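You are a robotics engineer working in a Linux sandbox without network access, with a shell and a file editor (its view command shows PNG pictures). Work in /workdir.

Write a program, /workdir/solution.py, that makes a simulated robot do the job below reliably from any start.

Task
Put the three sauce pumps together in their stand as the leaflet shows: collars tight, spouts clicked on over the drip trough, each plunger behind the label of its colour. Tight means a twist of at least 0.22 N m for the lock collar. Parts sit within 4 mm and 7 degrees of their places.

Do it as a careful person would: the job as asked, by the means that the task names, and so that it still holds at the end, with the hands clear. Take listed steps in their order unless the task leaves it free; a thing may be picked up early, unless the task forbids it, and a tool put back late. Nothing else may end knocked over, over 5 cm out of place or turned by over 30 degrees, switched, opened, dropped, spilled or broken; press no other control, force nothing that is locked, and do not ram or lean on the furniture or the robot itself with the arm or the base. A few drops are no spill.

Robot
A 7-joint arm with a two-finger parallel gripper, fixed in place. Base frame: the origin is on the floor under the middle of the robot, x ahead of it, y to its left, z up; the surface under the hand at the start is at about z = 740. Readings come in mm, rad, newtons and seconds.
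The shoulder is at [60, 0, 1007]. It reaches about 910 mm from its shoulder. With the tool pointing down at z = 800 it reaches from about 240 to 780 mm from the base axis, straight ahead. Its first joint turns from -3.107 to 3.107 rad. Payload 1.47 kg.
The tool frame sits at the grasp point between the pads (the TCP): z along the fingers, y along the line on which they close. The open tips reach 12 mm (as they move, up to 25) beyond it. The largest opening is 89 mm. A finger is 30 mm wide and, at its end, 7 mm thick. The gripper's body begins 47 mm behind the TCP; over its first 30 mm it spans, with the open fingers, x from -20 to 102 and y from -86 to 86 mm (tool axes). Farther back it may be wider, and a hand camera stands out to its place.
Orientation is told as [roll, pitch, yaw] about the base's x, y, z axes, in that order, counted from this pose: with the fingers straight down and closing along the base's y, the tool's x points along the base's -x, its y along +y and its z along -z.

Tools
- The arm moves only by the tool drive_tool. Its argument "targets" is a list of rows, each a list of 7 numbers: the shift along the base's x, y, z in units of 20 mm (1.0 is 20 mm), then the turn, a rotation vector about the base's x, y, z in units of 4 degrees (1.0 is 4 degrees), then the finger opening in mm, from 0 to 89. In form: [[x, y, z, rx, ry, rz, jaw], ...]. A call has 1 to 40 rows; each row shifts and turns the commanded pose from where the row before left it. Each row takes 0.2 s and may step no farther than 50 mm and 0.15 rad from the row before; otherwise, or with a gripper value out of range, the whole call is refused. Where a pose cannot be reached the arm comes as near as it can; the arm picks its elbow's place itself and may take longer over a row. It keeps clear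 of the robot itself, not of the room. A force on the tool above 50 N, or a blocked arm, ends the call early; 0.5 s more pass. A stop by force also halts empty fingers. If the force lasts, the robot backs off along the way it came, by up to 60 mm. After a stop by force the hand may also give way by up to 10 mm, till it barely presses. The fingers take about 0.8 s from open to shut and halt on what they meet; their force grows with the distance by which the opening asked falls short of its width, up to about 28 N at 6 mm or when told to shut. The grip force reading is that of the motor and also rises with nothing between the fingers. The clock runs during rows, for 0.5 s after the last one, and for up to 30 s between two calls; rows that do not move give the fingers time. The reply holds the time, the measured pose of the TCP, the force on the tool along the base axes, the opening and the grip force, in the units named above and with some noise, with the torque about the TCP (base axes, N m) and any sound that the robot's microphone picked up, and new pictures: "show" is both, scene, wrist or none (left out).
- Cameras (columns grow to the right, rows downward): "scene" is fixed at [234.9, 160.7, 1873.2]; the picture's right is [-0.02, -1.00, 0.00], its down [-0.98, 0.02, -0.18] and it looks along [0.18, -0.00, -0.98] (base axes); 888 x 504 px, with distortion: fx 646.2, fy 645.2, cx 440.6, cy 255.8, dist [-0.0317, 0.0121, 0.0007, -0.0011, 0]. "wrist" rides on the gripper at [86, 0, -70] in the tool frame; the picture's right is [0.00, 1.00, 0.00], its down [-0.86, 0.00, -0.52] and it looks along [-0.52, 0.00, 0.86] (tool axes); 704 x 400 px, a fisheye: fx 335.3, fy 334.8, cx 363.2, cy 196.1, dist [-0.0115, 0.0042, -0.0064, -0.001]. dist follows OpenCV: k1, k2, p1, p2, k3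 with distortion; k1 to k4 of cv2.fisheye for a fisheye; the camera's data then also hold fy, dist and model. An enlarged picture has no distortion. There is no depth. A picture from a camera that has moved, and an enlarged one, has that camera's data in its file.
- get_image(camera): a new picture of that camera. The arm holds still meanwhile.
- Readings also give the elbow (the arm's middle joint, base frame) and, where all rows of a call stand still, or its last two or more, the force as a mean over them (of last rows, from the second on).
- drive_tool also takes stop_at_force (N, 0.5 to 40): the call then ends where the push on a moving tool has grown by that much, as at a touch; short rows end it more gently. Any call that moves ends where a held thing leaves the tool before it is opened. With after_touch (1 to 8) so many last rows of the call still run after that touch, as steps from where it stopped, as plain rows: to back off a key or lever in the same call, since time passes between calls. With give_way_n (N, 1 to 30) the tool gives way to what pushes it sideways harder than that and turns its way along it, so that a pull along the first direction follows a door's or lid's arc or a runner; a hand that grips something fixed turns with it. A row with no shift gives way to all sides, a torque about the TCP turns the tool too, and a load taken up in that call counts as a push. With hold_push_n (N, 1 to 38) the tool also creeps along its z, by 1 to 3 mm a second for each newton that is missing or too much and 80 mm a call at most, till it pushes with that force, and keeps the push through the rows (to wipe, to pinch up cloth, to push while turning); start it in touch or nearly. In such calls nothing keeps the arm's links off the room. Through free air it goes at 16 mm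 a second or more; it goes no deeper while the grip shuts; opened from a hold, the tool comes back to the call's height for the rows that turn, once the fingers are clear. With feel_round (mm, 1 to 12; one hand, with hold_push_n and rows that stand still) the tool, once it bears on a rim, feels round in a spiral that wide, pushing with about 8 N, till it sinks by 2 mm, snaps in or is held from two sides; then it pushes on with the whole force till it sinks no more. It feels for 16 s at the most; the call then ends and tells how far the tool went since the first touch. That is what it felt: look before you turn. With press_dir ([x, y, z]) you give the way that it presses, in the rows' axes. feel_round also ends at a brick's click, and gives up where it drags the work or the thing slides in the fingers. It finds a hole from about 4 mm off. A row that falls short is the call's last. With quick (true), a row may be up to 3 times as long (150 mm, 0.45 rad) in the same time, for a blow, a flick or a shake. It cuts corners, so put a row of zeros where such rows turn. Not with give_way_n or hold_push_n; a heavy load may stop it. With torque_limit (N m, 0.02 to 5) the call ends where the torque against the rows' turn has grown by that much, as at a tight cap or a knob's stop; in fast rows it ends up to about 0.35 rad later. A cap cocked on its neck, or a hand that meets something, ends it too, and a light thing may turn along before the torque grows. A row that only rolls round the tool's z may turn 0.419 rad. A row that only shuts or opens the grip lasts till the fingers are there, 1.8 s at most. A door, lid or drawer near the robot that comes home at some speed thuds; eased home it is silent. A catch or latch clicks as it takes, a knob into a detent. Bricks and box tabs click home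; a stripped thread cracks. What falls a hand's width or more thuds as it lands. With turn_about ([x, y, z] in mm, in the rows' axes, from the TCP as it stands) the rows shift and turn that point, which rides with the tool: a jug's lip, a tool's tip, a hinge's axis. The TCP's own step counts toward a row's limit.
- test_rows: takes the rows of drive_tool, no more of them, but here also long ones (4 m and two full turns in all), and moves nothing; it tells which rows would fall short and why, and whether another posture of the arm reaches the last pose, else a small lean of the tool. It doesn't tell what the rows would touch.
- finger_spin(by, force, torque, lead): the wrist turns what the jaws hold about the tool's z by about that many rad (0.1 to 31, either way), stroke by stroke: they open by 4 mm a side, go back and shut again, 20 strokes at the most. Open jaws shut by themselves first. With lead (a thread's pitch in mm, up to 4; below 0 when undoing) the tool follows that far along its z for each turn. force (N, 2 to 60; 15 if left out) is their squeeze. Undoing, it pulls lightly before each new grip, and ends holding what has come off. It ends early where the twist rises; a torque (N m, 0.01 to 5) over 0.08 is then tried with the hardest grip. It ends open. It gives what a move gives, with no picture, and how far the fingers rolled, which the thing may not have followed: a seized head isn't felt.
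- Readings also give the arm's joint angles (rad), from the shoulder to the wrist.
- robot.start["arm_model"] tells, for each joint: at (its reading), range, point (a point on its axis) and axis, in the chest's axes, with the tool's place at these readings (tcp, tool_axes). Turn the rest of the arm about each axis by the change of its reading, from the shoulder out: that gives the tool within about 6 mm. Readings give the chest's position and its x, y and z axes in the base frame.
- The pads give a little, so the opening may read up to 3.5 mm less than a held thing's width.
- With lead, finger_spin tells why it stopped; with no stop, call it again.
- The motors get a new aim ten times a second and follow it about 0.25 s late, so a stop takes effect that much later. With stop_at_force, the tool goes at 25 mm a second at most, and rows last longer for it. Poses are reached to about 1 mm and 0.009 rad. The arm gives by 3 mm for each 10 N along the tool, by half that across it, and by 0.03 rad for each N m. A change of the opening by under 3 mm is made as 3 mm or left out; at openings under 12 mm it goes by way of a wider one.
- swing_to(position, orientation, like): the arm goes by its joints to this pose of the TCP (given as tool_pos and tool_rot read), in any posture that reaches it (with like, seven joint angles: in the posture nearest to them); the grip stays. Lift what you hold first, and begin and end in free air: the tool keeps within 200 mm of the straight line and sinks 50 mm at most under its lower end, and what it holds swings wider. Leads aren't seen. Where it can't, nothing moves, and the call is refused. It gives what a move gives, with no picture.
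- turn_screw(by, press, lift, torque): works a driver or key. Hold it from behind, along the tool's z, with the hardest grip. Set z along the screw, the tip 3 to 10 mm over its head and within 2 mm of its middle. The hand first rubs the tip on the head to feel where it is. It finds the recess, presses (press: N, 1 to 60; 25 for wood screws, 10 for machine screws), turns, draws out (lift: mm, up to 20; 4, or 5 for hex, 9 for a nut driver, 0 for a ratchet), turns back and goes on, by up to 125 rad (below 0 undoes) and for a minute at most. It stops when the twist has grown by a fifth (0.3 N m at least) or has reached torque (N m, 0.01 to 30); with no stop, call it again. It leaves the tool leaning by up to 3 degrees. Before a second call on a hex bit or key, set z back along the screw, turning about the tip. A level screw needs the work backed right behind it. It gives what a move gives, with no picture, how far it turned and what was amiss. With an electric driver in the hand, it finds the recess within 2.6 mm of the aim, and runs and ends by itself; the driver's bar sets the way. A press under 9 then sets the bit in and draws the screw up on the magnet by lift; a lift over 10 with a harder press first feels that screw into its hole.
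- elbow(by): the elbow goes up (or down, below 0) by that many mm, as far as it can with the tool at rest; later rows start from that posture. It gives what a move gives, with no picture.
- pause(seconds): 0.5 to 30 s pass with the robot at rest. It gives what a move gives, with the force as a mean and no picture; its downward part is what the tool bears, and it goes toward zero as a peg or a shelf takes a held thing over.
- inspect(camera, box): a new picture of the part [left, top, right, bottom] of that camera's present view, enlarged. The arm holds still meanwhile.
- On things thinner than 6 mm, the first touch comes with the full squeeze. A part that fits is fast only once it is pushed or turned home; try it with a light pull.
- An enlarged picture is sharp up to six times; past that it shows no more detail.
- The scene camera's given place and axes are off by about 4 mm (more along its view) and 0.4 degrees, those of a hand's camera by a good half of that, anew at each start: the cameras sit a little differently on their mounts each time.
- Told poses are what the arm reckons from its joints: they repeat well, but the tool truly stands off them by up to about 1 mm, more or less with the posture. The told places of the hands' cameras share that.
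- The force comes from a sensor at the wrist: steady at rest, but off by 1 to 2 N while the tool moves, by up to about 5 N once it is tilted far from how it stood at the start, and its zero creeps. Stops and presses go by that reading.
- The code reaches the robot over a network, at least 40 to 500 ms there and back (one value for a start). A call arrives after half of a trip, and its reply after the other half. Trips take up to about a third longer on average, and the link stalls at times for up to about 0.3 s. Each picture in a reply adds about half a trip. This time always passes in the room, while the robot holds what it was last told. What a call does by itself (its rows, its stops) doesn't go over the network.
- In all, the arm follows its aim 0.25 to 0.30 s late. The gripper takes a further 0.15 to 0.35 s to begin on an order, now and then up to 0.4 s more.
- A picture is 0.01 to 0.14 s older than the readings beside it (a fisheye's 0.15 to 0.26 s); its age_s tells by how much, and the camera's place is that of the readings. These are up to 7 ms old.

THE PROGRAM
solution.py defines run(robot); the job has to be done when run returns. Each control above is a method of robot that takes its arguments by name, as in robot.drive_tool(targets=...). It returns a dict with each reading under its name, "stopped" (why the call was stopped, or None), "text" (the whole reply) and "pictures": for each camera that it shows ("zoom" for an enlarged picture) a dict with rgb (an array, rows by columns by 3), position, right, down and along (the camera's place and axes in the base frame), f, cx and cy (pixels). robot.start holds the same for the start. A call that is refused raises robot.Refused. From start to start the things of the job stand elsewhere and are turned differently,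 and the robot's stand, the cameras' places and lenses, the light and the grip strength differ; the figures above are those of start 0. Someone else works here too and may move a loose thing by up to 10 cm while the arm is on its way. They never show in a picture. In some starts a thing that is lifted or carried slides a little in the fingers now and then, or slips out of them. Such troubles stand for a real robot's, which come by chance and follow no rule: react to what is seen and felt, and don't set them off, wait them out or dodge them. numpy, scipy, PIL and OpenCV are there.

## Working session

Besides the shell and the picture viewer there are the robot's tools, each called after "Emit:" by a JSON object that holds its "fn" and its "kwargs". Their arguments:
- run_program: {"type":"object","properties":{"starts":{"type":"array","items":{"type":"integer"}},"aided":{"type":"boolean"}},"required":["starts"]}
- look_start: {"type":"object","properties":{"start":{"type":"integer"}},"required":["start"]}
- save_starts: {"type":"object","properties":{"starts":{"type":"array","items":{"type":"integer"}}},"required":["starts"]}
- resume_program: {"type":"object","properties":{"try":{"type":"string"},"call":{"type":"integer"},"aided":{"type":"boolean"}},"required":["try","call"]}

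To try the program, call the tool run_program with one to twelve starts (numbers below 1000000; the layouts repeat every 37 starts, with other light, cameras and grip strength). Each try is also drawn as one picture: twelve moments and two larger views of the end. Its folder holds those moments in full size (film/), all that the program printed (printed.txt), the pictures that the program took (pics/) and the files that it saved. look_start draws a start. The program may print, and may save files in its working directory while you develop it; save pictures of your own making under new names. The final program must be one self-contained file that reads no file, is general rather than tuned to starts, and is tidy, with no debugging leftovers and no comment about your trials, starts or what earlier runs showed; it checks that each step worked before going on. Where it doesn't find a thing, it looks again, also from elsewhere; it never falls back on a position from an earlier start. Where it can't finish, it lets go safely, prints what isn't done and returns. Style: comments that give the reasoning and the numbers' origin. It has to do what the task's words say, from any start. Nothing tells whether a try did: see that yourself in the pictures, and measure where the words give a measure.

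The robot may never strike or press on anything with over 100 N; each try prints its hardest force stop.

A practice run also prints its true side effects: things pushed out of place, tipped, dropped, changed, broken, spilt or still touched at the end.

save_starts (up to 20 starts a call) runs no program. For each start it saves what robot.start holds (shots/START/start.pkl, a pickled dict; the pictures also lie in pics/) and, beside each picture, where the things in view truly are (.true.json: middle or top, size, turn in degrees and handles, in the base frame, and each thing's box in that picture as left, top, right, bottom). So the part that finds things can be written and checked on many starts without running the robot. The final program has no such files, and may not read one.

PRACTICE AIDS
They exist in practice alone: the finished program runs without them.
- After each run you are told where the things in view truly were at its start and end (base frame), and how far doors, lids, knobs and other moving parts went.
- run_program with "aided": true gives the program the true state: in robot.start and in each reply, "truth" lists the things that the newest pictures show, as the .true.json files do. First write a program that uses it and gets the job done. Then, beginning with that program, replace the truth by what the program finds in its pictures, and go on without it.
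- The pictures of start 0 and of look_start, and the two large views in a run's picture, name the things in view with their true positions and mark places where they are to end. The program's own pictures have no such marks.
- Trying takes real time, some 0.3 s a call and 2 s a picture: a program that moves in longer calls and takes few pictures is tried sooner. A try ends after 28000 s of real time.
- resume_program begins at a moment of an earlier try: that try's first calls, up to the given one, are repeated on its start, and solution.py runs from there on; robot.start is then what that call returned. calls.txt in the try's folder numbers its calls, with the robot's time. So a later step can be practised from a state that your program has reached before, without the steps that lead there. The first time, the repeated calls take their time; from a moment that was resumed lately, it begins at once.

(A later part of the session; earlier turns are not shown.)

```bash
cd /workdir; cat src/55_plan*
```

```text
# ---------------------------------------------------------------------------------------------
# Planning: how to hold a part, and which way to go.
# ---------------------------------------------------------------------------------------------

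PAD = 15.0          # half of a finger's width
BACK = 50.0         # the fingers come and go along their own direction over this distance
HIGH = 80.0         # the first look at a part is from this much higher still
GAPS = (7.0, 3.5)   # between an open finger and the part, with room and without


class Grip:
    """The tool's pose in a part's frame, the part's width there, and how poor a hold it is."""

    def __init__(self, G, width, cost=0.0):
        self.G, self.width, self.cost = G, width, cost

    def jaw(self, gap):
        return min(self.width + 2 * gap, OPEN)


def clearances(solids, balls):
    """For each solid, the room that it leaves to each set of balls (x, y, z, radius)."""
    centres = balls[..., :3].reshape(-1, 3)
    low, high = centres.min(0), centres.max(0)
    room = [np.full(balls.shape[:-2], 1e3)]
    for s in solids:
        size = np.abs(s.T[:3, :3]) @ s.half + 75
        if (s.T[:3, 3] + size > low).all() and (s.T[:3, 3] - size < high).all():
            room.append((s.distance(balls[..., :3]) - balls[..., 3]).min(-1))
    return np.array(room)


def carried(poses, balls):
    """The balls, given in the tool frame, at each of these tool poses."""
    centres = balls[:, :3] @ poses[..., :3, :3].swapaxes(-1, -2) + poses[..., None, :3, 3]
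    return np.concatenate([centres, np.broadcast_to(balls[:, 3:], centres.shape[:-1] + (1,))], -1)


def grips(shape, width, zone, floor, places, tilts, frame=np.eye(4), cost=0.0):
    """Grips that close along the y of `frame`. The pads can bear on the zone (x from, to; z from,
    to), and their lowest corner is at z = floor; their ends are tried at each x of `places` and
    each tilt about y. The part's symmetry gives the rest."""
    zone = spots(np.arange(zone[0], zone[1] + 0.1, 2), 0, np.arange(zone[2], zone[3] + 0.1))
    own, middle = shape.solids, apply(inv(frame), shape.middle)
    symmetric = shape.period < 360 and abs(frame[2, 2]) > 0.99 and not frame[:2, 3].any()
    for x, tilt in itertools.product(places, sorted({*tilts, *np.negative(tilts)})):
        R = turn(Y, tilt)
        end = np.array([x, 0, floor + PAD * abs(R[2, 0])])
        across, _, behind = ((zone - end) @ R).T
        depth = np.minimum(np.minimum(PAD - np.abs(across), behind), 38 - behind)
        touched = zone[depth > 1]
        # Without 6 mm of contact the part would swing round between the pads.
        if depth.max() < 3.5 or norm(np.ptp(touched, axis=0)) < 4:
            continue
        poor = cost + 5 / min(depth.max(), 10) + abs(touched[:, 0].mean() - middle[0]) / 40
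        for flip in (0,) if symmetric else (0, 180):
            G = frame @ pose(end + tip(width) * R[:, 2], R @ turn(Z, flip) @ DOWN)
            way = np.array([G @ pose(-d * Z) for d in (0, 12, 24, 36)])
            shut = clearances(own, carried(G, hand_balls(width + 0.2)))
            # Seen from over its knob, a plunger hides its own rod and the barrel under it.
            blind = shape is PLUNGER and angle(apply(G, CAMERA[:3, 3]) - end, Z) < 22
            if min(shut.min(), clearances(own, carried(way, hand_balls(width + 7))).min()) > 0:
                yield Grip(G, width, poor + 12 * blind)


def about(x, degrees):
    return pose((x, 0, 0), turn(Z, degrees))


def over(z):
    """Frame for grips from below, on a part of this height that lies upside down."""
    return pose(z * Z, turn(Y, 180))


def across(x, z, degrees):
    """Frame for grips that close along the part's own z, about (x, z), from that side of it."""
    return pose((x, 0, z), turn(Z, degrees) @ turn(X, 90))


TILTS, CROSSWISE = (0, 15, 30, 45), about(0, 90)
# The floors keep the fingers off what the part stands on, before and after it is put in. The
# costlier grips are for parts that stand far off, are hemmed in or have fallen over.
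GRIPS = {
    TROUGH: [*grips(TROUGH, 40, (-120, 120, 1, 19), 5, range(-60, 61, 30), TILTS[:3], CROSSWISE),
             *grips(TROUGH, 40, (-120, 120, 1, 19), 11, (-60, 0, 60), TILTS, CROSSWISE, 2.0)],
    JAR: [*grips(JAR, 56, (-53, 53, 0, 110), 84, range(-40, 41, 20), TILTS),
          *grips(JAR, 56, (-53, 53, 0, 110), 92, range(-40, 41, 20), (15, 30, 45, 60), cost=0.5),
          *grips(JAR, 56, (-53, 53, 0, 110), 98, range(-20, 21, 20), TILTS[:2], cost=1.2),
          *grips(JAR, 2.5, (-20, 20, 0, 110), 88, (-4, 0, 4), TILTS, about(58.75, 90), 4.0)],
    LID: [*grips(LID, 60, (-54, 54, 8, 16), 4.5, range(-30, 31, 15), TILTS),
          *grips(LID, 60, (-54, 54, 8, 16), 9, range(-40, 41, 20), (0,), cost=1.5),
          *grips(LID, 60, (-54, 54, 8, 16), 1.5, (-45, -20, 20, 45), (30, 45, 60), cost=2.5),
          *(g for a in range(0, 180, 30) for g in grips(LID, 32, (0, 0, 16, 27), 18, (-9, 0, 9),
                                                        TILTS[:3], about(NECK, a), 5.0))],
    BARREL: [*grips(BARREL, 24, (0, 0, 117, 129), 118, np.linspace(-10, 10, 7), (*TILTS, 60, 75))],
    COLLAR: [*grips(COLLAR, 45.6, (0, 0, 0, 16), 4, range(-10, 11, 5), (*TILTS, 60))],
    SPOUT: [*grips(SPOUT, 20, (-10, 10, 0, 28), 7, (-8, 0, 8), TILTS),
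            *grips(SPOUT, 20, (-10, 10, 0, 28), 13, (0, 8), (0, 10), cost=1.5),
            *grips(SPOUT, 20, (-10, 10, 0, 28), 7, (-6, -2, 2, 6), (30, 45, 60), CROSSWISE, 1.5)],
    PLUNGER: [*grips(PLUNGER, 34, (0, 0, 80, 89), 75, (-8, 0, 8), TILTS),
              *grips(PLUNGER, 34, (0, 0, 80, 89), 66, range(-8, 9, 4), (45, 60, 75), cost=1.0)],
}
# These will not do for putting a part in, only for laying it down where it can be gripped anew.
ROUGH_GRIPS = {
    TROUGH: [*grips(TROUGH, 40, (-120, 120, 1, 19), 5, (-90, 0, 90), TILTS, over(20) @ CROSSWISE),
             *grips(TROUGH, 20, (-120, 120, -19, 19), 4, (-60, 0, 60), TILTS[:3],
                    across(0, 10, 90))],
    JAR: [*grips(JAR, 56, (-53, 53, 0, 110), 84, range(-40, 41, 20), (*TILTS, 60), over(110)),
          *grips(JAR, 56, (-50, 50, -53, 53), 28, (-30, 0, 30), TILTS, pose(55 * Z, turn(Y, 90)))],
    LID: [*grips(LID, 60, (-54, 54, 0, 8), -5, range(-48, 49, 24), (*TILTS, 60, 72), over(16)),
          *(g for a in (-90, 90) for g in grips(LID, 60, (-4, 4, -54, 54), 30, (-8, 0, 8), TILTS,
                                                pose(12 * Z, turn(Y, a)))),
          *(g for a in (0, 180)
            for g in grips(LID, 16, (-12, 12, -25, 25), 8, (0,), TILTS[:2], across(-17, 8, a)))],
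    BARREL: [g for floor in (30, 62, 80) for g in grips(BARREL, 24, (0, 0, 22, 112), floor,
                                                        (-7, -2, 2, 7), range(30, 151, 15))],
    COLLAR: [*grips(COLLAR, 45.6, (0, 0, 0, 16), 3, range(-10, 11, 5), (*TILTS, 60), over(16)),
             *grips(COLLAR, 45.6, (0, 0, 0, 16), -7, (-8, 8), (75, 90, 105)),
             *grips(COLLAR, 16, (-10, 10, 14, 20), 6, (0,), (0,), across(0, 8, 0))],
    SPOUT: [*grips(SPOUT, 10, (-60, -14, 54, 54), 47, (-45, -25), TILTS),
            *grips(SPOUT, 20, (-10, 10, 0, 28), 0, (-6, -2, 2, 6), range(75, 136, 15), CROSSWISE),
            *(g for a in (0, 180)
              for g in grips(SPOUT, 10, (-12, 12, 0, 0), -5, (0,), TILTS[:3], across(-37, 54, a)))],
    PLUNGER: [*grips(PLUNGER, 18.5, (0, 0, 50, 78), 47, (-8, -5, 5, 8), (90, 105, 120)),
              *grips(PLUNGER, 13, (0, 0, 2, 48), 14, (-8, -4, 4, 8), range(60, 166, 15)),
              *grips(PLUNGER, 13.5, (-6, 6, 11, 16), 10.2, (0,), (0,), across(0, 85.75, 0))],
}
# Let go at these tilts, which are short of the balance on its edge, a part falls onto its foot.
TOPPLES = {LID: [turn(Y, a) for a in (-70, -45, 45, 70)] + [turn(X, a) for a in (-50, 50)],
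           COLLAR: [turn(Y, 45)], TROUGH: [turn(Y, 45)]}


class Stances:
    """The tool poses in which each grip can take a part from one of these poses, or leave it there.
    With the part in the hand, the margins for the joints and the fingers may be used up."""

    def __init__(self, chain, grips, poses, solids, in_hand):
        self.grips, self.solids, self.found = grips, solids + [TABLE_TOP], {}
        self.room, spare = (-1.0, 0.04) if in_hand else (1.2, 0.1)
        self.tools = poses @ np.array([g.G for g in grips])[:, None]
        self.costs = np.full(self.tools.shape[:2], np.inf)
        self.forearms = np.full((*self.tools.shape[:2], 4, 4), 58.0)       # as balls
        down = self.tools[..., 2, 2] < -0.25
        if down.any():
            tools = self.tools[down]
            highs = tools @ pose(-BACK * Z) + pose(HIGH * Z) - pose()
            q, fine, points = chain.solve(np.vstack([tools, highs]), spare)
            q, fine = q[:len(tools)], fine[:len(tools)] & fine[len(tools):]
            elbow, wrist = points[:len(tools), 3:4], points[:len(tools), 5:6]
            self.forearms[down, :, :3] = wrist + unit(elbow - wrist) * [[0], [60], [120], [180]]
            lean, view = (np.degrees(np.arccos(np.clip(-tools[:, 2, :3] @ v, -1, 1)))
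                          for v in (Z, CAMERA[:3, 2]))
            # Best is a hand that points down, its camera looking down and its joints mid-range.
            cost = (lean / 30) ** 2 + 0.5 * (view / 45) ** 2 + (q[:, 6] / 2.2) ** 2
            cost += 3 * np.maximum(0, np.abs(q[:, 3] - 1.8) - 0.7)
            cost += 4 * np.maximum(0, 0.5 - q[:, 5])
            self.costs[down] = np.where(fine, cost, np.inf)

    def surcharge(self, T, cost, degrees):
        """Add this to the cost of the stances near tool pose T."""
        cos = (np.einsum("...ij,ij", self.tools[..., :3, :3], T[:3, :3]) - 1) / 2
        near = norm(self.tools[..., :3, 3] - T[:3, 3], axis=-1) < 25
        self.costs += cost * (near & (cos > np.cos(rad(degrees))))

    def best(self, k):
        """For grip k: (cost, tool pose, opening) of its best stance that leaves the hand room."""
        if k not in self.found:
            grip, usable = self.grips[k], np.isfinite(self.costs[k])
            tools, self.found[k] = self.tools[k, usable], (np.inf, None, None)
            ups = np.array([pose(d * Z) - pose() for d in (0, 12, 25, 50, 80)])
            backs = tools[:, None] @ np.array([pose(-d * Z) for d in (0, 20, BACK)])
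            for gap in GAPS if usable.any() else ():
                ways = (np.hstack([backs, backs[:, -1:] + ups[3:]]), tools[:, None] + ups)
                balls = np.hstack([carried(way, hand_balls(jaw))
                                   for way, jaw in zip(ways, (grip.jaw(gap), grip.width))])
                # The fingers' place and size are well known; the rest of the hand needs more room.
                balls[..., FINGER_BALLS:, 3] += 3.5
                balls = np.hstack([balls.reshape(len(tools), -1, 4), self.forearms[k, usable]])
                room = clearances(self.solids, balls)
                costs = self.costs[k, usable] + (np.maximum(0, 8 - room) ** 2).sum(0) / 25
                costs = np.where(room.min(0) > self.room, costs + (GAPS[0] - gap) / 3, np.inf)
                if costs.min() < self.found[k][0]:
                    self.found[k] = costs.min(), tools[costs.argmin()], grip.jaw(gap)
        return self.found[k]


class Plan:
    """How to bring a part to a seat: the cheapest grip that suits both the stances for taking it
    and those for leaving it. The cost is infinite if there is none under the limit."""

    def __init__(self, thing, seat, takes, leaves, limit=np.inf):
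        self.thing, self.seat, self.cost = thing, seat, np.inf
        least = takes.costs.min(1) + leaves.costs.min(1) + [g.cost for g in takes.grips]
        for k in np.argsort(least):
            if least[k] >= min(self.cost, limit):
                break
            taking, take, jaw = takes.best(k)
            cost = taking + takes.grips[k].cost + (leaves.best(k)[0] if take is not None else 0)
            if cost < min(self.cost, limit):
                self.cost, self.grip, self.take, self.jaw = cost, takes.grips[k], take, jaw
                self.leave = leaves.best(k)[1]


class Seat:
    """A place for a part on another thing, and how far the part goes in or over there. It is one of
    the leaflet's if `final`, and else one to rest the part on for a while."""

    def __init__(self, shape, base, offset, depth=0.0, final=False, colour=None):
        self.shape, self.base, self.offset, self.depth = shape, base, offset, depth
        self.final, self.colour = final, colour

    @property
    def T(self):
        return self.base.T @ self.offset


def first_of(plans):
    return next(filter(None, plans), None)


class Planner:
    """Chooses which part to take up next, how, and where to put it."""

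    def __init__(self, chain, world):
        self.chain, self.world = chain, world
        self.failures = []              # tool poses that did not work

    def stances(self, thing, T, grips, keep=None, in_hand=False, but=()):
        """Those near the tool pose `keep` are a little cheaper, so that a plan is kept to."""
        stances = Stances(self.chain, grips, T @ thing.shape.likes,
                          self.world.solids([thing, *but]), in_hand)
        for failure in self.failures:
            stances.surcharge(failure, 5.0, 20)
        if keep is not None:
            stances.surcharge(keep, -0.6, 10)
        return stances

    def covering(self, seat):
        """The loose things that lie in a part's way into the seat."""
        way = np.vstack([apply(seat.T, seat.shape.skin) + z * Z for z in (0, 12, 25, 50, 80)])
        return [t for t in self.world.loose() if distance(t.solids, way).min() < 2]

    def strays(self):
        """The loose things that lie in or on the stand, or that room has been made for."""
        stand = box((-113, 113), (-140, 140), (0, 300)).at(self.world.of(STAND)[0].T)
        return [t for t in self.world.loose() if t.hemmed or stand.distance(t.skin).min() < -3]

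    def free_spot(self, shape, lay, others, away):
        """The freest place on the mats, within easy reach, for a part that lies like this."""
        ticks, skin, best = range(-105, 106, 21), apply(lay, shape.skin), (-np.inf,)
        grid = spots(ticks, ticks, MAT)
        (x, y), (length, width), yaw = cv2.minAreaRect(skin[:, :2].astype(np.float32))
        footprint = Solid(pose((x, y, 0), turn(Z, yaw)), (length / 2, width / 2, 1e3))
        for mat in self.world.of(*MATS):
            half, places = mat.solids[0].half[:2], apply(mat.T, grid)
            near = apply(inv(mat.T), others)
            near = np.vstack([near[(np.abs(near[:, :2]) < half + 70).all(1)], 1e3 * X])
            room = footprint.distance(near - grid[:, None]).min(1)
            reach = norm((places - self.chain.shoulder)[:, :2], axis=1)
            ease = np.minimum(room, 70) - np.abs(reach - 480) / 4
            ease -= sum(40 * (norm((places - T[:3, 3])[:, :2], axis=1) < 70) for T in self.failures)
            fits = (room > 12) & (np.abs(grid[:, None] + skin)[..., :2] < half - 4).all((1, 2))
            for point in away:
                fits &= norm((places - point)[:, :2], axis=1) > 100 + shape.radius / 2
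            k = np.where(fits, ease, -np.inf).argmax()
            if fits[k] and ease[k] > best[0]:
                best = ease[k], Seat(shape, mat, shifted(lay, grid[k]))
        return best[1:]

    def resting_places(self, thing, away=()):
        """Empty holders, and a spot on the mats for each way up and round; none near `away`."""
        shape, world, seats = thing.shape, self.world, []
        solids = [s for s in world.solids([thing]) if s.top > TABLE + MAT + 3]
        for tray, (x, y, radius, top) in itertools.product(world.of(TRAY), HOLDERS):
            above = apply(tray.T, spots(x, y, [top + 20, top + 50]))
            if shape is (BARREL if radius > 12 else PLUNGER) and distance(solids, above).min() > 12:
                if all(norm((above[0] - point)[:2]) > 50 for point in (*away, thing.middle)):
                    seats.append(Seat(shape, tray, pose((x, y, MAT)), top - MAT))
        others = np.unique(np.round(np.vstack([s.skin() for s in solids]) / 6) * [6, 6, 0], axis=0)
        # A barrel or a plunger would hardly stay on its tip.
        lays = shape.rests[shape in (BARREL, PLUNGER):] + [*map(shape.laid, TOPPLES.get(shape, ()))]
        for lay, yaw in itertools.product(lays, range(0, 360, 45)):
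            if lay[2, 2] < 0.999 or yaw < max(shape.period, 1):
                seats += self.free_spot(shape, pose(R=turn(Z, yaw)) @ lay, others, away)
        return seats

    def holding(self, thing, but=()):
        """The cost of just taking hold of the part, if those things were out of the way."""
        takes = self.stances(thing, thing.T, GRIPS[thing.shape] + ROUGH_GRIPS[thing.shape], but=but)
        return Plan(thing, None, takes, takes).cost

    def direct(self, things, seats):
        """The cheapest plan that puts one of the parts straight into one of the seats, if any."""
        best, limit, grips = None, np.inf, GRIPS[things[0].shape]
        takes = {thing: self.stances(thing, thing.T, grips) for thing in things}
        middle = np.mean([t.middle for t in things], axis=0)
        for seat in seats:
            covering = self.covering(seat)
            leaves = self.stances((covering + things)[0], seat.T, grips)
            # Filling the farthest seat first spares carrying parts over those that are in.
            gain = norm(seat.T[:3, 3] - middle) / 100
            for thing in things:
                if thing.colour == seat.colour and covering in ([], [thing]):
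                    plan = Plan(thing, seat, takes[thing], leaves, limit + gain)
                    if plan.cost < np.inf:
                        best, limit = plan, plan.cost - gain
        return best

    def staged(self, thing, seats=(), away=()):
        """The best plan that lays the part down where it can be gripped for one of the seats or,
        failing that, lays it down as upright as can be. None if it cannot be moved to any gain."""
        if thing.moves > 3 or self.holding(thing) == np.inf:
            return None
        shape, best, limit = thing.shape, None, np.inf
        grips = GRIPS[shape] + ROUGH_GRIPS[shape]
        takes = self.stances(thing, thing.T, grips)
        leaves = [self.stances(thing, s.T, GRIPS[shape]) for s in seats if s.colour == thing.colour]
        for place in self.resting_places(thing, away):
            plan = Plan(thing, place, takes, self.stances(thing, place.T, grips), limit)
            if plan.cost < np.inf:
                # What is still to be done from there is worked out if it can be, and else guessed.
                up = place.offset[2, :3]
                topples = any(np.allclose(up, R[2]) for R in TOPPLES.get(shape, ()))
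                onward = 40 if topples else 80 - 30 * up[2] - 20 * (up[2] > 0.99 and not leaves)
                if leaves and thing.T[2, 2] > 0.9:
                    onward = np.inf
                if leaves and not topples:
                    between = self.stances(thing, place.T, GRIPS[shape])
                    onward = min(onward, *(Plan(thing, None, between, last, limit - plan.cost).cost
                                           for last in leaves))
                if plan.cost + onward < limit:
                    best, limit = plan, plan.cost + onward
        return best

    def make_room(self, thing):
        """A plan that moves away what keeps the hand from the part, if any. That can be a part
        that has been put in, as long as it is free to come out again."""
        stack = self.world.stack
        near = [t for t in self.world.things if t is not thing and t.shape not in FIXTURES
                and distance(t.solids, thing.skin).min() < 90
                and not any(top.fast or top.turned for top in stack(t))]

        def without(things):
            return self.holding(thing, [top for t in things for top in stack(t)])

        enough = min(without(near) + 5, without([]) - 1)
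        if without(near) >= enough:
            return None
        for t in sorted(near, key=lambda t: (not t.seat, -norm(t.middle - thing.middle))):
            rest = [other for other in near if other is not t]
            near = rest if without(rest) < enough else near
        tops = [stack(t)[-1] for t in near]
        plan = first_of(self.staged(t, away=[thing.middle, t.middle]) for t in tops)
        thing.hemmed = plan is not None
        return plan

    def choose(self, things, seats):
        """The plan for the next part or, first, for what has to be done so that there is one."""
        def clearing(thing):
            return self.staged(thing, away=[thing.middle]) or self.make_room(thing)

        strays = self.strays()
        plan = first_of(clearing(t) for t in strays if t not in things)
        things = [t for t in things if t in strays and t.moves < 2] or things
        plan = plan or self.direct(things, seats)
        # A cost of 25 is that of a hand that lies almost level, or of a stance that keeps failing.
        if plan is None or (plan.seat.final and plan.cost > 25):
            things = [plan.thing] if plan else things
            plan = (first_of(self.staged(t, seats) for t in things)
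                    or first_of(self.make_room(t) for t in things) or plan)
        if plan is None:
            self.world.letdowns += [Thing(t.shape, t.T) for t in things]
            raise Trouble(f"there is no way to take hold of the {things[0].name}", things[0].middle)
        log("plan", plan.thing.name, plan.thing.middle, "final" if plan.seat.final else "REST", plan.seat.T[:3, 3], angle(plan.seat.T[:3, 2], Z), "cost", plan.cost, "w", plan.grip.width, plan.jaw, "lean", round(angle(plan.take[:3, 2], -Z)), round(angle(plan.leave[:3, 2], -Z)), "twist", round(self.chain.split(plan.take)[2]), round(self.chain.split(plan.leave)[2])) #DBG
        return plan

    def revise(self, plan):
        """The plan, after a better look at its part."""
        thing, seat = plan.thing, plan.seat
        grips = GRIPS[thing.shape] + ([] if seat.final else ROUGH_GRIPS[thing.shape])
        plan = Plan(thing, seat, self.stances(thing, thing.T, grips, plan.take),
                    self.stances(thing, seat.T, grips))
        if plan.cost == np.inf or (seat.final and thing.colour != seat.colour):
            raise Trouble(f"the {thing.name} needs another plan")
        return plan


def route(arm, goal, balls, solids, room, floor):
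    """Tool poses from over the present one to over the goal, in an arc about the robot. It is high
    enough to leave the balls (the hand and its load) this much room and to keep them above `floor`.
    """
    chain, ends = arm.chain, np.array([arm.T, goal])
    radius, bearing, twist = chain.split(ends)
    twist[0] += 360 * round((-np.degrees(arm.joints[6]) - twist[0]) / 360)
    # A tilt that stays the same for the tool, not for the arm, keeps a load upright as it turns.
    leans = [rotvec(swing(-Z, turn(Z, -b - w) @ T[:3, 2])) for T, b, w in zip(ends, bearing, twist)]
    tilts = [turn(Z, w) @ lean for w, lean in zip(twist, leans)]
    best = None
    for detour, manner in [*itertools.product((False, True), ("tool", "arm")), (True, "straight")]:
        # On the detour the hand turns only at 450 mm from the shoulder, where it turns most freely;
        # as a last resort it is set straight for that.
        stops = np.array([radius[0], 450, 450, radius[1]]) if detour else np.linspace(*radius, 4)
        length = np.hypot(rad(np.ptp(bearing)) * stops.max(), 3 * np.abs(np.diff(stops)).max())
        lean = norm(leans, axis=1).max() if manner == "straight" else norm(leans[1] - leans[0])
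        spin = np.ptp(twist) + np.ptp(bearing) + np.degrees(lean)
        s = np.linspace(0, 1, 2 * int(max(length / 32, spin / 7 * (1 + 2 * detour), 1)) + 3)
        poses = []
        for here, done in zip(s, np.clip(3 * s - 1, 0, 1) if detour else s):
            mix = np.array([1 - done, done])
            tilt = {"tool": turn(Z, mix @ twist) @ (mix @ leans), "arm": mix @ tilts,
                    "straight": np.clip([1 - 3 * here, 3 * here - 2], 0, 1) @ tilts}[manner]
            z, b = np.array([1 - here, here]) @ np.column_stack([ends[:, 2, 3], bearing])
            poses.append(chain.join(np.interp(3 * here, range(4), stops), b, z, mix @ twist, tilt))
        poses = np.array(poses)
        for _ in range(60):
            placed = carried(poses, balls)
            low = clearances(solids, placed).min(0) < room
            low |= (placed[..., 2] - placed[..., 3]).min(1) < floor
            if not low.any():
                break
            # The rows cut corners, so the neighbours go up too; and the way has no dips.
            z = poses[:, 2, 3]
            for i in np.flatnonzero(low):
                near = np.abs(np.arange(len(s)) - i)
                z = np.maximum(z, poses[i, 2, 3] + 8 - 25 * np.maximum(near - 2, 0))
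            rising, falling = np.maximum.accumulate(z), np.maximum.accumulate(z[::-1])[::-1]
            poses[:, 2, 3] = np.minimum(rising, falling)
        q, fine, _ = chain.solve(poses)
        faults = (~fine).sum() + (np.abs(np.diff(q, axis=0)).max(1) > 0.3).sum()
        if best is None or faults < best[0]:
            best = faults, poses[::2]
        if not faults:
            break
    if best[0]: log("  route faults", best[0], len(best[1])) #DBG
    return best[1]
```

```bash
cd /workdir; cat src/70_job.py
```

```text
# ---------------------------------------------------------------------------------------------
# The job.
# ---------------------------------------------------------------------------------------------

# The leaflet's steps: the part, what it goes on, where its foot comes to rest there, and how far it
# goes in or over. A collar first rests on the start of its thread.
STEPS = [(TROUGH, STAND, [(-85, 0, 8)], 4),
         (JAR, STAND, [(35, y, 8) for y in BAYS], 30),
         (LID, JAR, [(0, 0, 102.5)], 8),
         (BARREL, LID, [(NECK, 0, -84)], 112),
         (COLLAR, LID, [(NECK, 0, 25.7)], 19),
         (SPOUT, LID, [(PORT, 0, 15.5)], 9),
         (PLUNGER, BARREL, [(0, 0, 80.5)], 50)]
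THREAD = 6.5        # how far a collar goes down its thread, in two turns
TWIST = 0.3         # N m: a third over the 0.22 that counts as tight
PATIENCE = 14       # setbacks and new grips in a row, with no part put in


class Stuck(Exception):
    """The job cannot be finished; the message says why."""


class Job(Worker):
    def __init__(self, robot):
        super().__init__(robot)
        self.planner = self.labels = None
        self.errand = None              # the plan for the held part; without one it is put down
        self.suspects = []              # places that need a new look
        self.setbacks = 0
        self.checked = False            # the stand has been looked over since the last change

    # ----- what is where -----

    def get_ready(self):
        """Find the stand, true the camera on it, read its labels and find the rest."""
        for first in (-84, -70, -77):
            views = self.look_over(first)
            self.world = world = World(views)
            world.survey(self.charts(views), (STAND, LEAFLET))
            near = world.of(STAND) and self.calibrate(world.of(STAND)[0], views)
            if near:
                break
        else:
            raise Stuck("the stand is not to be seen")
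        world.things = world.of(STAND)
        hues = [hue(world.colours(apply(world.things[0].T, points), near)) for points in LABELS]
        self.labels = [list(COLOURS)[rank] for rank in np.argsort(np.argsort(hues))]
        log("labels", self.labels, np.array(hues) * 10) #DBG
        self.planner = Planner(self.arm.chain, world)
        self.search(world.survey(self.charts(views)))

    def open_seats(self):
        """The empty seats of the first step that is not complete."""
        for shape, under, places, depth in STEPS:
            if shape.name in LOG["skip"]: continue #DBG
            taken = [t.seat.T for t in self.world.of(shape) if t.seat]
            bases = [t for t in self.world.of(under) if t.seat or under is STAND]
            seats = [Seat(shape, t, pose(p), depth, final=True) for t in bases for p in places]
            seats = [s for s in seats if all(norm((s.T - T)[:3, 3]) > 1 for T in taken)]
            for seat in seats if shape is PLUNGER else ():
                y = apply(inv(self.world.of(STAND)[0].T), seat.T[:3, 3])[1]
                seat.colour = self.labels[np.abs(y - np.array(BAYS)).argmin()]
            if seats:
                return seats
        return []

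    def sits(self, thing, seat, views, least):
        """Whether the pictures show the part in the seat; None if they do not show the seat. The
        bounds allow for a jar's play in its bay and for the error of a single picture."""
        seen = self.world.judge(thing.shape, seat.T, views, 2.5, 2.5, 2.5, but=[thing])
        off = seen.middle - apply(seat.T, thing.shape.middle)
        log("sits?", thing.name, seen.score, off, angle(seen.T[:3, 2], Z), wrap(heading(seen.T[:3, 0]) - heading(seat.T[:3, 0]))) #DBG
        if not seen.points:
            return None
        if seen.score < least or np.abs(off).max() > 5 or angle(seen.T[:3, 2], Z) > 5:
            return False
        if thing.shape is JAR:
            self.world.move(thing, levelled(seen.T, seat.T[2, 3]))
        return True

    def unseated(self, thing, place, views):
        """Whether a part that was put in has left its seat, by pictures of this place."""
        world, seat = self.world, thing.seat
        if thing.fast or world.stack(thing) != [thing]:
            return False
        # The collar hides its barrel and holds it down.
        if thing.shape is BARREL and any(t.shape is COLLAR for t in world.stack(seat.base)):
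            return False
        # Seen from aside it can be misjudged, and a missing part may be lying on it.
        if norm(thing.middle - place) > 10:
            if world.missing() or self.sits(thing, seat, views, DOUBTFUL) is not False:
                return False
            views = self.look_at(thing.middle)
        return self.sits(thing, seat, views, DOUBTFUL) is False

    def examine(self, place):
        """Bring what is known round a place up to date, and give the doubtful sightings there."""
        world, views, gone = self.world, self.look_at(place), []
        if not views:
            return []
        charts = [Chart(view, world.white, place, 200) for view in views]
        steady, stand = world.follow_stand(charts), world.of(STAND)[0]
        if not steady and norm(place - stand.middle) > 1:
            self.suspects.append(stand.middle)
        for thing in [t for t in world.loose() if charts[0].covers(t.middle)]:
            seen = world.refine(thing, views)
            if seen.points and (seen.score < thing.least or norm((thing.middle - place)[:2]) < 40):
                log("gone?", thing.name, thing.middle, seen.score) #DBG
                gone.append(thing)
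        gone += [t for t in world.things if steady and t.seat and self.unseated(t, place, views)]
        for thing in gone:
            world.forget(thing)
        # A part may have dropped right into a seat. A spout does not show whether it has clicked.
        for seat in self.open_seats():
            thing = Thing(seat.shape, seat.T)
            if seat.shape in world.missing() and seat.shape is not SPOUT:
                if self.sits(thing, seat, views, PLAIN):
                    world.add(thing, views)
                    thing.seat = seat if thing.colour == seat.colour else None
        doubtful = []
        for shape in world.missing():
            hints = [t.T for t in gone + self.open_seats() if t.shape is shape]
            doubtful += world.scour(shape, charts, hints)
        log("examined", place, "missing", [s.name for s in world.missing()], time.process_time()) #DBG
        return [(seen, views) for seen in doubtful]

    def search(self, leads=(), doubtful=(), seen_at=()):
        """Find the missing parts: at the best leads from near, and all over the bench from far.
        What is still missing then is taken to be where a look from near suggested it most."""
        world, doubtful, seen_at = self.world, list(doubtful), list(seen_at)
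        for first in (-70, -84, None):
            places = [(seen.worth, seen.middle, [seen.shape])
                      for seen in (*leads, *(seen for seen, _ in doubtful))]
            # Among the holders a fallen part hardly shows from far. That makes the tray as good as
            # a weak lead, and the other places where the work goes on a little less so.
            places += [(3.5 if t.shape is TRAY else 2.0, t.middle, COUNTS)
                       for t in world.of(STAND, *MATS)]
            most = len(seen_at) + 3
            for _, place, shapes in sorted(places, key=lambda item: -item[0]):
                new = all(norm((place - old)[:2]) > 70 for old in seen_at)
                if new and len(seen_at) < most and any(s in shapes for s in world.missing()):
                    log("lead", [s.name for s in shapes][0], place, _) #DBG
                    seen_at.append(place)
                    doubtful += self.examine(place)
            if world.missing() and first:
                leads = world.survey(self.charts(self.look_over(first)))
        for seen, views in sorted(doubtful, key=lambda item: -item[0].worth):
            world.admit([seen], views, DOUBTFUL)

    # ----- taking -----

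    def confirm(self, thing, views, close, least):
        """See that the part is as it was thought to be and, from afar, that its neighbours are.
        Gives the part's score."""
        world, before = self.world, Thing(thing.shape, thing.T)
        seen = world.refine(thing, views)
        log("refined", thing.name, seen.score, thing.middle, thing.middle - before.middle, angle(thing.T[:3, 2], Z)) #DBG
        if (seen.points or close) and seen.score < least:
            world.letdowns.append(before)
            raise Trouble(f"the {thing.name} is not as it was seen before", thing.middle)
        for other in () if close else world.loose():
            if 0 < norm(other.middle - thing.middle) < 150 and not other.examined:
                if world.refine(other, views).refuted:
                    other.examined = True
                    raise Trouble(f"the {other.name} is not where it was", other.middle)
        return seen.score

    def fetch(self, plan):
        """Take up a part, after a look from above it and one from close by."""
        arm, thing, views, least = self.arm, plan.thing, [], plan.thing.least
        try:
            for close in (False, True):
                ready = plan.take @ pose(-BACK * Z)
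                if close:
                    self.approach(ready, plan.jaw)
                else:
                    self.go(shifted(ready, HIGH * Z), plan.jaw, down=False)
                views.append(self.look(thing.skin if close else None))
                # A part that is moved between the two looks keeps about half of its score.
                least = max(least, 0.7 * self.confirm(thing, views, close, least))
                plan = self.planner.revise(plan)
            self.approach(plan.take @ pose(-BACK * Z), plan.jaw)
            self.reach(plan.take, plan.jaw, thing)
            arm.grip(plan.grip.width - 10)
            log("gripped", arm.p - plan.take[:3, 3], arm.width, arm.force) #DBG
            # The pads give by up to 3.5 mm.
            if not max(plan.grip.width - 4, 0.8) < arm.width < plan.grip.width + 2.5:
                self.world.letdowns.append(Thing(thing.shape, thing.T))
                self.let_go(plan.jaw)
                raise Trouble(f"the fingers did not close on the {thing.name}", thing.middle)
        except Trouble:
            self.planner.failures.append(plan.take)
            raise
        self.world.held, self.grip, self.errand = thing, plan.grip, plan
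        thing.seat, thing.hemmed = None, False
        arm_drop(self, thing) #DBG
        self.move([shifted(arm.T, 20 * Z)], stride=5, stop_at_force=14)

    def approach(self, ready, jaw):
        """Go to a pose: straight if it is about under the hand, else by way of a safe height."""
        arm = self.arm
        if norm((ready - arm.T)[:2, 3]) > 15 or norm((ready - arm.T)[:3, :3]) > 0.2:
            return self.go(ready, jaw)
        arm.jaw = jaw
        self.move([ready], stride=10, rest=1, stop_at_force=7)

    def reach(self, stance, jaw, thing):
        """Slide the open fingers round the part."""
        arm = self.arm
        self.drive([stance], stride=5, stop_at_force=4)
        short = norm(arm.p - stance[:3, 3])
        if short > (3 if arm.stopped else 6):
            self.let_go(jaw)
            raise Trouble(f"the fingers stopped short of the {thing.name}", thing.middle)
        if not arm.stopped:
            arm.settle(stance)

    # ----- leaving -----

    def see_load(self, view):
        """Measure how the part sits in the fingers. They fix it along the line on which they close;
        it can have slid along the pads, and turned about that line."""
        thing, tool = self.world.held, self.arm.T
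        shape, frame = thing.shape, tool @ pose((tip(self.grip.width) - 8) * Z)
        sag, flat = -unit(tool[2, :3] * [1, 0, 1]), 4.0 if self.grip.width < 12 else 1.0

        def sighted(slide, spin, play):
            start = frame @ pose(slide, turn(Y, spin)) @ inv(frame) @ thing.T
            slack = [1.5 * play, 1.0, 1.5 * play, flat, play ** 2, 0.6 * flat]
            T, support = fit(shape, start, [view], slack, 1.5 + play, frame=frame)
            # One picture tells little of depth. Where it leaves the choice, the part is most likely
            # as it was gripped, and next to that has sagged under its weight.
            moved = np.abs(apply(T, shape.skin) - thing.skin).max(0)
            doubt = min(0.008 * moved[2] + 0.025 * max(norm(moved[:2]) - 1, 0), 0.18)
            return Sighting(shape, T, support.mean() / shape.par - doubt, len(support))

        gripped = sighted(0 * sag, 0, 1.0)
        sightings = [gripped] + [sighted(slide * sag, spin, 2.5) for slide in (-6, 0, 5, 9, 13)
                                 for spin in (0, -10, 10, -22, 22, -36, 36)]
        # The trough's ends are out of sight here, so it would suit as well one slat further along.
        if shape is not TROUGH:
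            sightings += [sighted(slide * X, 0, 2.5) for slide in (-7, 7)]
        # A pose that hides more of the part behind the fingers scores well too easily.
        expected = max(gripped.points, 1)
        seen = max(sightings, key=lambda seen: seen.score * min(seen.points / expected, 1) ** 0.3)
        d = inv(frame) @ seen.T @ inv(thing.T) @ frame #DBG
        log("load", thing.name, sightings[0].score, seen.score, d[:3, 3], np.degrees(rotvec(d[:3, :3]))) #DBG
        if seen.score > DOUBTFUL:
            thing.T, self.grip = seen.T, Grip(inv(seen.T) @ tool, self.grip.width)
        view.hand += thing.solids
        return seen.score > DOUBTFUL

    def see_base(self, base, view):
        """Measure where the thing stands that the part goes on. A jar has 4 mm of play in its bay,
        and what sits on it goes along."""
        world, lowest = self.world, base
        while lowest.seat and lowest.seat.base.seat:
            lowest = lowest.seat.base
        seen = world.judge(base.shape, base.T, [view], 3.0, 0.5, 0.2, but=[base])
        log("base", base.name, seen.score, (seen.T - base.T)[:3, 3], wrap(heading(seen.T[:3, 0]) - heading(base.T[:3, 0]))) #DBG
        if seen.refuted and not base.examined:
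            base.examined = True
            raise Trouble(f"the {base.name} is not where it was", base.middle)
        if seen.score > (PLAIN if base.shape in FIXTURES else DOUBTFUL):
            # It stays level and at its height, so that the errors of such fits do not add up.
            change = seen.T @ inv(base.T) if base.shape.period else pose(seen.middle - base.middle)
            world.move(lowest, levelled(change @ lowest.T, lowest.T[2, 3]))

    def line_up(self, plan):
        """Bring the held part over its seat and sight both in one picture. Gives the tool's pose
        with the part in the seat, and the opening with which to let go there."""
        thing, seat = plan.thing, plan.seat
        for _ in range(4):
            # A lid hides the jar under it, so it is held back from the camera's side.
            aside = -unit(plan.leave[:3, 0] * [1, 1, 0]) * (70 if seat.base.shape is JAR else 0)
            self.go(shifted(plan.leave, (seat.depth + 22) * Z + aside), down=False)
            small = seat.base.shape not in FIXTURES
            view = self.look(np.vstack([thing.skin, seat.base.skin]) if small else None)
            if not self.see_load(view) and seat.final and not thing.examined:
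                thing.examined = True
                raise Trouble(f"the {thing.name} is not in the fingers as it should be")
            if LOG.get("tilt") and thing.shape is SPOUT and seat.final and not hasattr(thing, "bent"): thing.bent = LOG["rng"].choice([-10, -7, -4, 4, 7, 10]); log("bent", float(thing.bent)) #DBG
            if getattr(thing, "bent", 0) and seat.final: self.grip = Grip(pose(R=turn(Y, thing.bent)) @ self.grip.G, self.grip.width) #DBG
            if seat.depth:
                self.see_base(seat.base, view)
            stances = self.planner.stances(thing, seat.T, [self.grip], plan.leave, in_hand=True)
            before, (_, plan.leave, jaw) = plan.leave, stances.best(0)
            if plan.leave is None:
                raise Trouble(f"the {thing.name} cannot be put there as it is held")
            change = plan.leave - before
            if norm(change[:3, 3]) < 15 and norm(change[:3, :3]) < 0.15:
                return plan.leave, jaw
        raise Trouble(f"the {thing.name} keeps sliding in the fingers")

    def lower(self, stance, seat, feel):
        """Go down till the load bears, and give how far above the stance that is. The last rows
        are short for a soft touch. A firmer push gets a part past a chamfer."""
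        arm, bottom = self.arm, shifted(stance, -10 * Z)
        if seat.depth < 10 or self.drive([shifted(stance, 8 * Z)], stride=5, stop_at_force=5):
            self.drive([bottom], stride=2, stop_at_force=5)
        if seat.depth and arm.p[2] > stance[2, 3] + 4:
            log("firmer", arm.p - stance[:3, 3], arm.force) #DBG
            if feel:
                self.drive([], rest=10, hold_push_n=8, feel_round=4, press_dir=[0, 0, -1])
                log("felt", arm.p - stance[:3, 3], arm.force) #DBG
            self.drive([shifted(arm.T, (bottom[2, 3] - arm.p[2]) * Z)], stride=4, stop_at_force=9)
        log("lowered", arm.p - stance[:3, 3], arm.force) #DBG
        return arm.p[2] - stance[2, 3]

    def click(self, seat):
        """Push a spout on till it is heard to snap; push fits take 6 to 24 N. It has to go on
        straight, so if it resists it is rocked about the line on which the fingers let it turn."""
        arm, pivot = self.arm, pose(seat.T[:3, 3] + 5 * Z)
        upright = arm.T
        for force, tilt in ((12, 0), (19, 0), (21, 6), (21, -6), (21, 12), (21, -12), (27, 0)):
            if "snap" not in arm.heard and force > 19:
                rocked = pivot @ pose(R=turn(upright[:3, 1], tilt)) @ inv(pivot) @ upright
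                self.drive([shifted(rocked, 1.5 * Z)], stride=2, rest=1)
            if "snap" not in arm.heard:
                self.drive([shifted(arm.T, -18 * Z)], stride=2, stop_at_force=force)
                log("pushed", force, tilt, arm.p - upright[:3, 3], arm.heard) #DBG
        return "snap" in arm.heard

    def deliver(self, plan):
        """Carry the held part to its seat and lower it in by feel."""
        arm, world, thing, seat = self.arm, self.world, plan.thing, plan.seat
        for attempt in range(3):
            stance, jaw = self.line_up(plan)
            above = shifted(stance, (seat.depth + 6) * Z)
            self.move([shifted(above, max(arm.p[2] - above[2, 3], 0) * Z)], stride=20)
            if seat.depth:
                self.move([above], stride=5, rest=1, stop_at_force=7)
            elif not self.drive([above], stride=5, rest=1, stop_at_force=5):
                break                   # it bears on something, and is looked at there
            arm.settle(above)
            arm.heard = ""
            high = self.lower(stance, seat, feel=attempt > 0)
            if not seat.depth:
                break
            # A part that is far in may have slid down in the fingers, and else drops home.
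            home = -7 < high < np.clip(seat.depth / 3, 5.5, 16)
            if home and (thing.shape is not SPOUT or self.click(seat)):
                break
            self.move([shifted(arm.T, (above[2, 3] - arm.p[2]) * Z)], stride=5, stop_at_force=14)
        else:
            raise Trouble(f"the {thing.name} does not go home", seat.T[:3, 3])
        thing.T, thing.seat = seat.T, seat if seat.final else None
        thing.fast, thing.examined, self.checked = seat.final and thing.shape is SPOUT, False, False
        self.let_go(jaw)
        views = [self.look(thing.skin)]
        if not seat.final:
            self.setbacks, thing.moves = self.setbacks + 1, thing.moves + 1
            if world.refine(thing, views).score < SURE:
                self.suspects.append(thing.middle)
        elif not self.sits(thing, seat, views, DOUBTFUL) and not thing.fast:
            self.suspects.append(thing.middle)

    def put_down(self):
        """A plan for laying the held part down as it is held, as upright as can be."""
        thing = self.world.held
        places = self.planner.resting_places(thing)
        # If the fingers reach out beyond the part, it has to be let go a little above the mat.
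        for gap in (0, 6, 12, 20):
            seats = [Seat(thing.shape, p.base, shifted(p.offset, gap * Z), p.depth) for p in places]
            stances = [self.planner.stances(thing, seat.T, [self.grip]) for seat in seats]
            plans = [Plan(thing, seat, ways, ways) for seat, ways in zip(seats, stances)]
            if any(plan.cost < np.inf for plan in plans):
                return min(plans, key=lambda plan: plan.cost - 10 * plan.seat.T[2, 2])
        raise Stuck(f"there is no place to put the {thing.name} down")

    def tighten(self, collar):
        """Screw a collar down, with the hand upright on the neck's axis."""
        arm, seat = self.arm, collar.seat
        grip = Grip(pose((0, 0, 4.5 + tip(45.6)), DOWN), 45.6)
        collar.T = shifted(seat.T, -THREAD * min(collar.turned / 12.6, 1) * Z)
        stances = self.planner.stances(collar, collar.T, [grip], arm.T @ pose(BACK * Z))
        _, stance, jaw = stances.best(0)
        if stance is None:
            raise Trouble("there is no room to turn the collar", collar.middle)
        self.approach(stance @ pose(-BACK * Z), jaw)
        self.reach(stance, jaw, collar)
        arm.stopped = ""
        while collar.turned < 30 and not arm.stopped:
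            reply = arm.read(self.robot.finger_spin(by=16, force=15, torque=TWIST, lead=2.8))
            collar.turned += reply["fingers rolled"]
        log("spun", collar.turned, arm.p - stance[:3, 3], arm.stopped) #DBG
        # The thread has two turns. A collar that binds long before that is cocked on its neck, and
        # one that never binds has not caught. Either is undone, and then put on anew.
        collar.fast = "torque" in arm.stopped and collar.turned > 9
        if collar.fast:
            collar.T = shifted(seat.T, -THREAD * Z)
            return self.let_go(arm.width)
        arm.read(self.robot.finger_spin(by=-min(collar.turned + 3, 16), force=15, lead=-2.8))
        collar.seat, collar.turned = None, 0.0
        self.let_go(jaw)
        raise Trouble("the collar did not screw down as it should")

    # ----- the whole -----

    def step(self):
        """Do the next thing; False if nothing is left."""
        world, seats = self.world, self.open_seats()
        slack = [t for t in world.of(COLLAR) if t.seat and not t.fast]
        if LOG["loose"]: slack = [] #DBG
        things = [t for t in world.loose() if seats and t.shape is seats[0].shape]
        if world.held:
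            plan = self.errand or self.put_down()
            try:
                self.deliver(plan)
            except Trouble:
                if world.held and plan.leave is not None:
                    self.planner.failures.append(plan.leave)
                raise
        elif self.suspects:
            place = self.suspects.pop()
            self.search(doubtful=self.examine(place), seen_at=[place])
        elif slack:
            self.tighten(slack[0])
        elif things:
            self.fetch(self.planner.choose(things, seats))
        elif seats:
            self.search()
            if seats[0].shape in world.missing() and len(self.open_seats()) == len(seats):
                if not any(t.shape is seats[0].shape for t in world.loose()):
                    raise Stuck(f"a {seats[0].shape.name} is not to be found")
        elif not self.checked:
            self.suspects, self.checked = [world.of(STAND)[0].middle], True
        else:
            return False
        return True

    def work(self):
        best = 0
        while self.setbacks < PATIENCE:
            if LOG["t"] > LOG.get("cap", 2500) or time.process_time() > LOG.get("cpu", 1500): raise Stuck("time is up") #DBG
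            try:
                if self.planner is None:
                    self.get_ready()
                if not self.step():
                    return
            except (Trouble, self.robot.Refused) as trouble:
                log("TROUBLE", trouble) #DBG
                print(f"Trying again: {trouble}.")
                self.errand, self.setbacks = None, self.setbacks + 1
                if getattr(trouble, "place", None) is not None and self.planner:
                    self.suspects.append(trouble.place)
            progress = sum(bool(t.seat) + t.fast for t in self.world.things)
            if progress > best:
                best, self.setbacks = progress, 0
        raise Stuck("too many attempts have failed")

    def withdraw(self):
        """Lower what is held till it bears on something, let go, and leave the hand clear."""
        arm = self.arm
        if self.world.held:
            arm.drive([shifted(arm.T, (TABLE - arm.p[2]) * Z)], stride=5, stop_at_force=4)
            self.world.held = None
            arm.grip(arm.width + 2 * GAPS[0])
            arm.drive([arm.T @ pose(-BACK * Z)], stride=5, stop_at_force=7)
        if arm.p[2] < TABLE + 280:
            arm.drive([shifted(arm.T, (TABLE + 280 - arm.p[2]) * Z)], stride=10, stop_at_force=10)

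    def undone(self):
        for shape, *_ in STEPS:
            done = [t for t in self.world.of(shape)
                    if t.seat and (t.fast or shape not in (COLLAR, SPOUT))]
            if len(done) < COUNTS[shape]:
                yield f"{shape.name} ({len(done)} of {COUNTS[shape]} in place)"


def run(robot):
    robot = dev_robot(robot) #DBG
    job = Job(robot)
    dev_work(job) #DBG
    try:
        job.work()
        print("The three pumps are put together.")
    except Stuck as reason:
        log("STUCK", reason) #DBG
        print(f"Stopping, as {reason}. Not done: {', '.join(job.undone())}.")
    finally:
        job.withdraw()
        log("END", time.process_time()) #DBG
```

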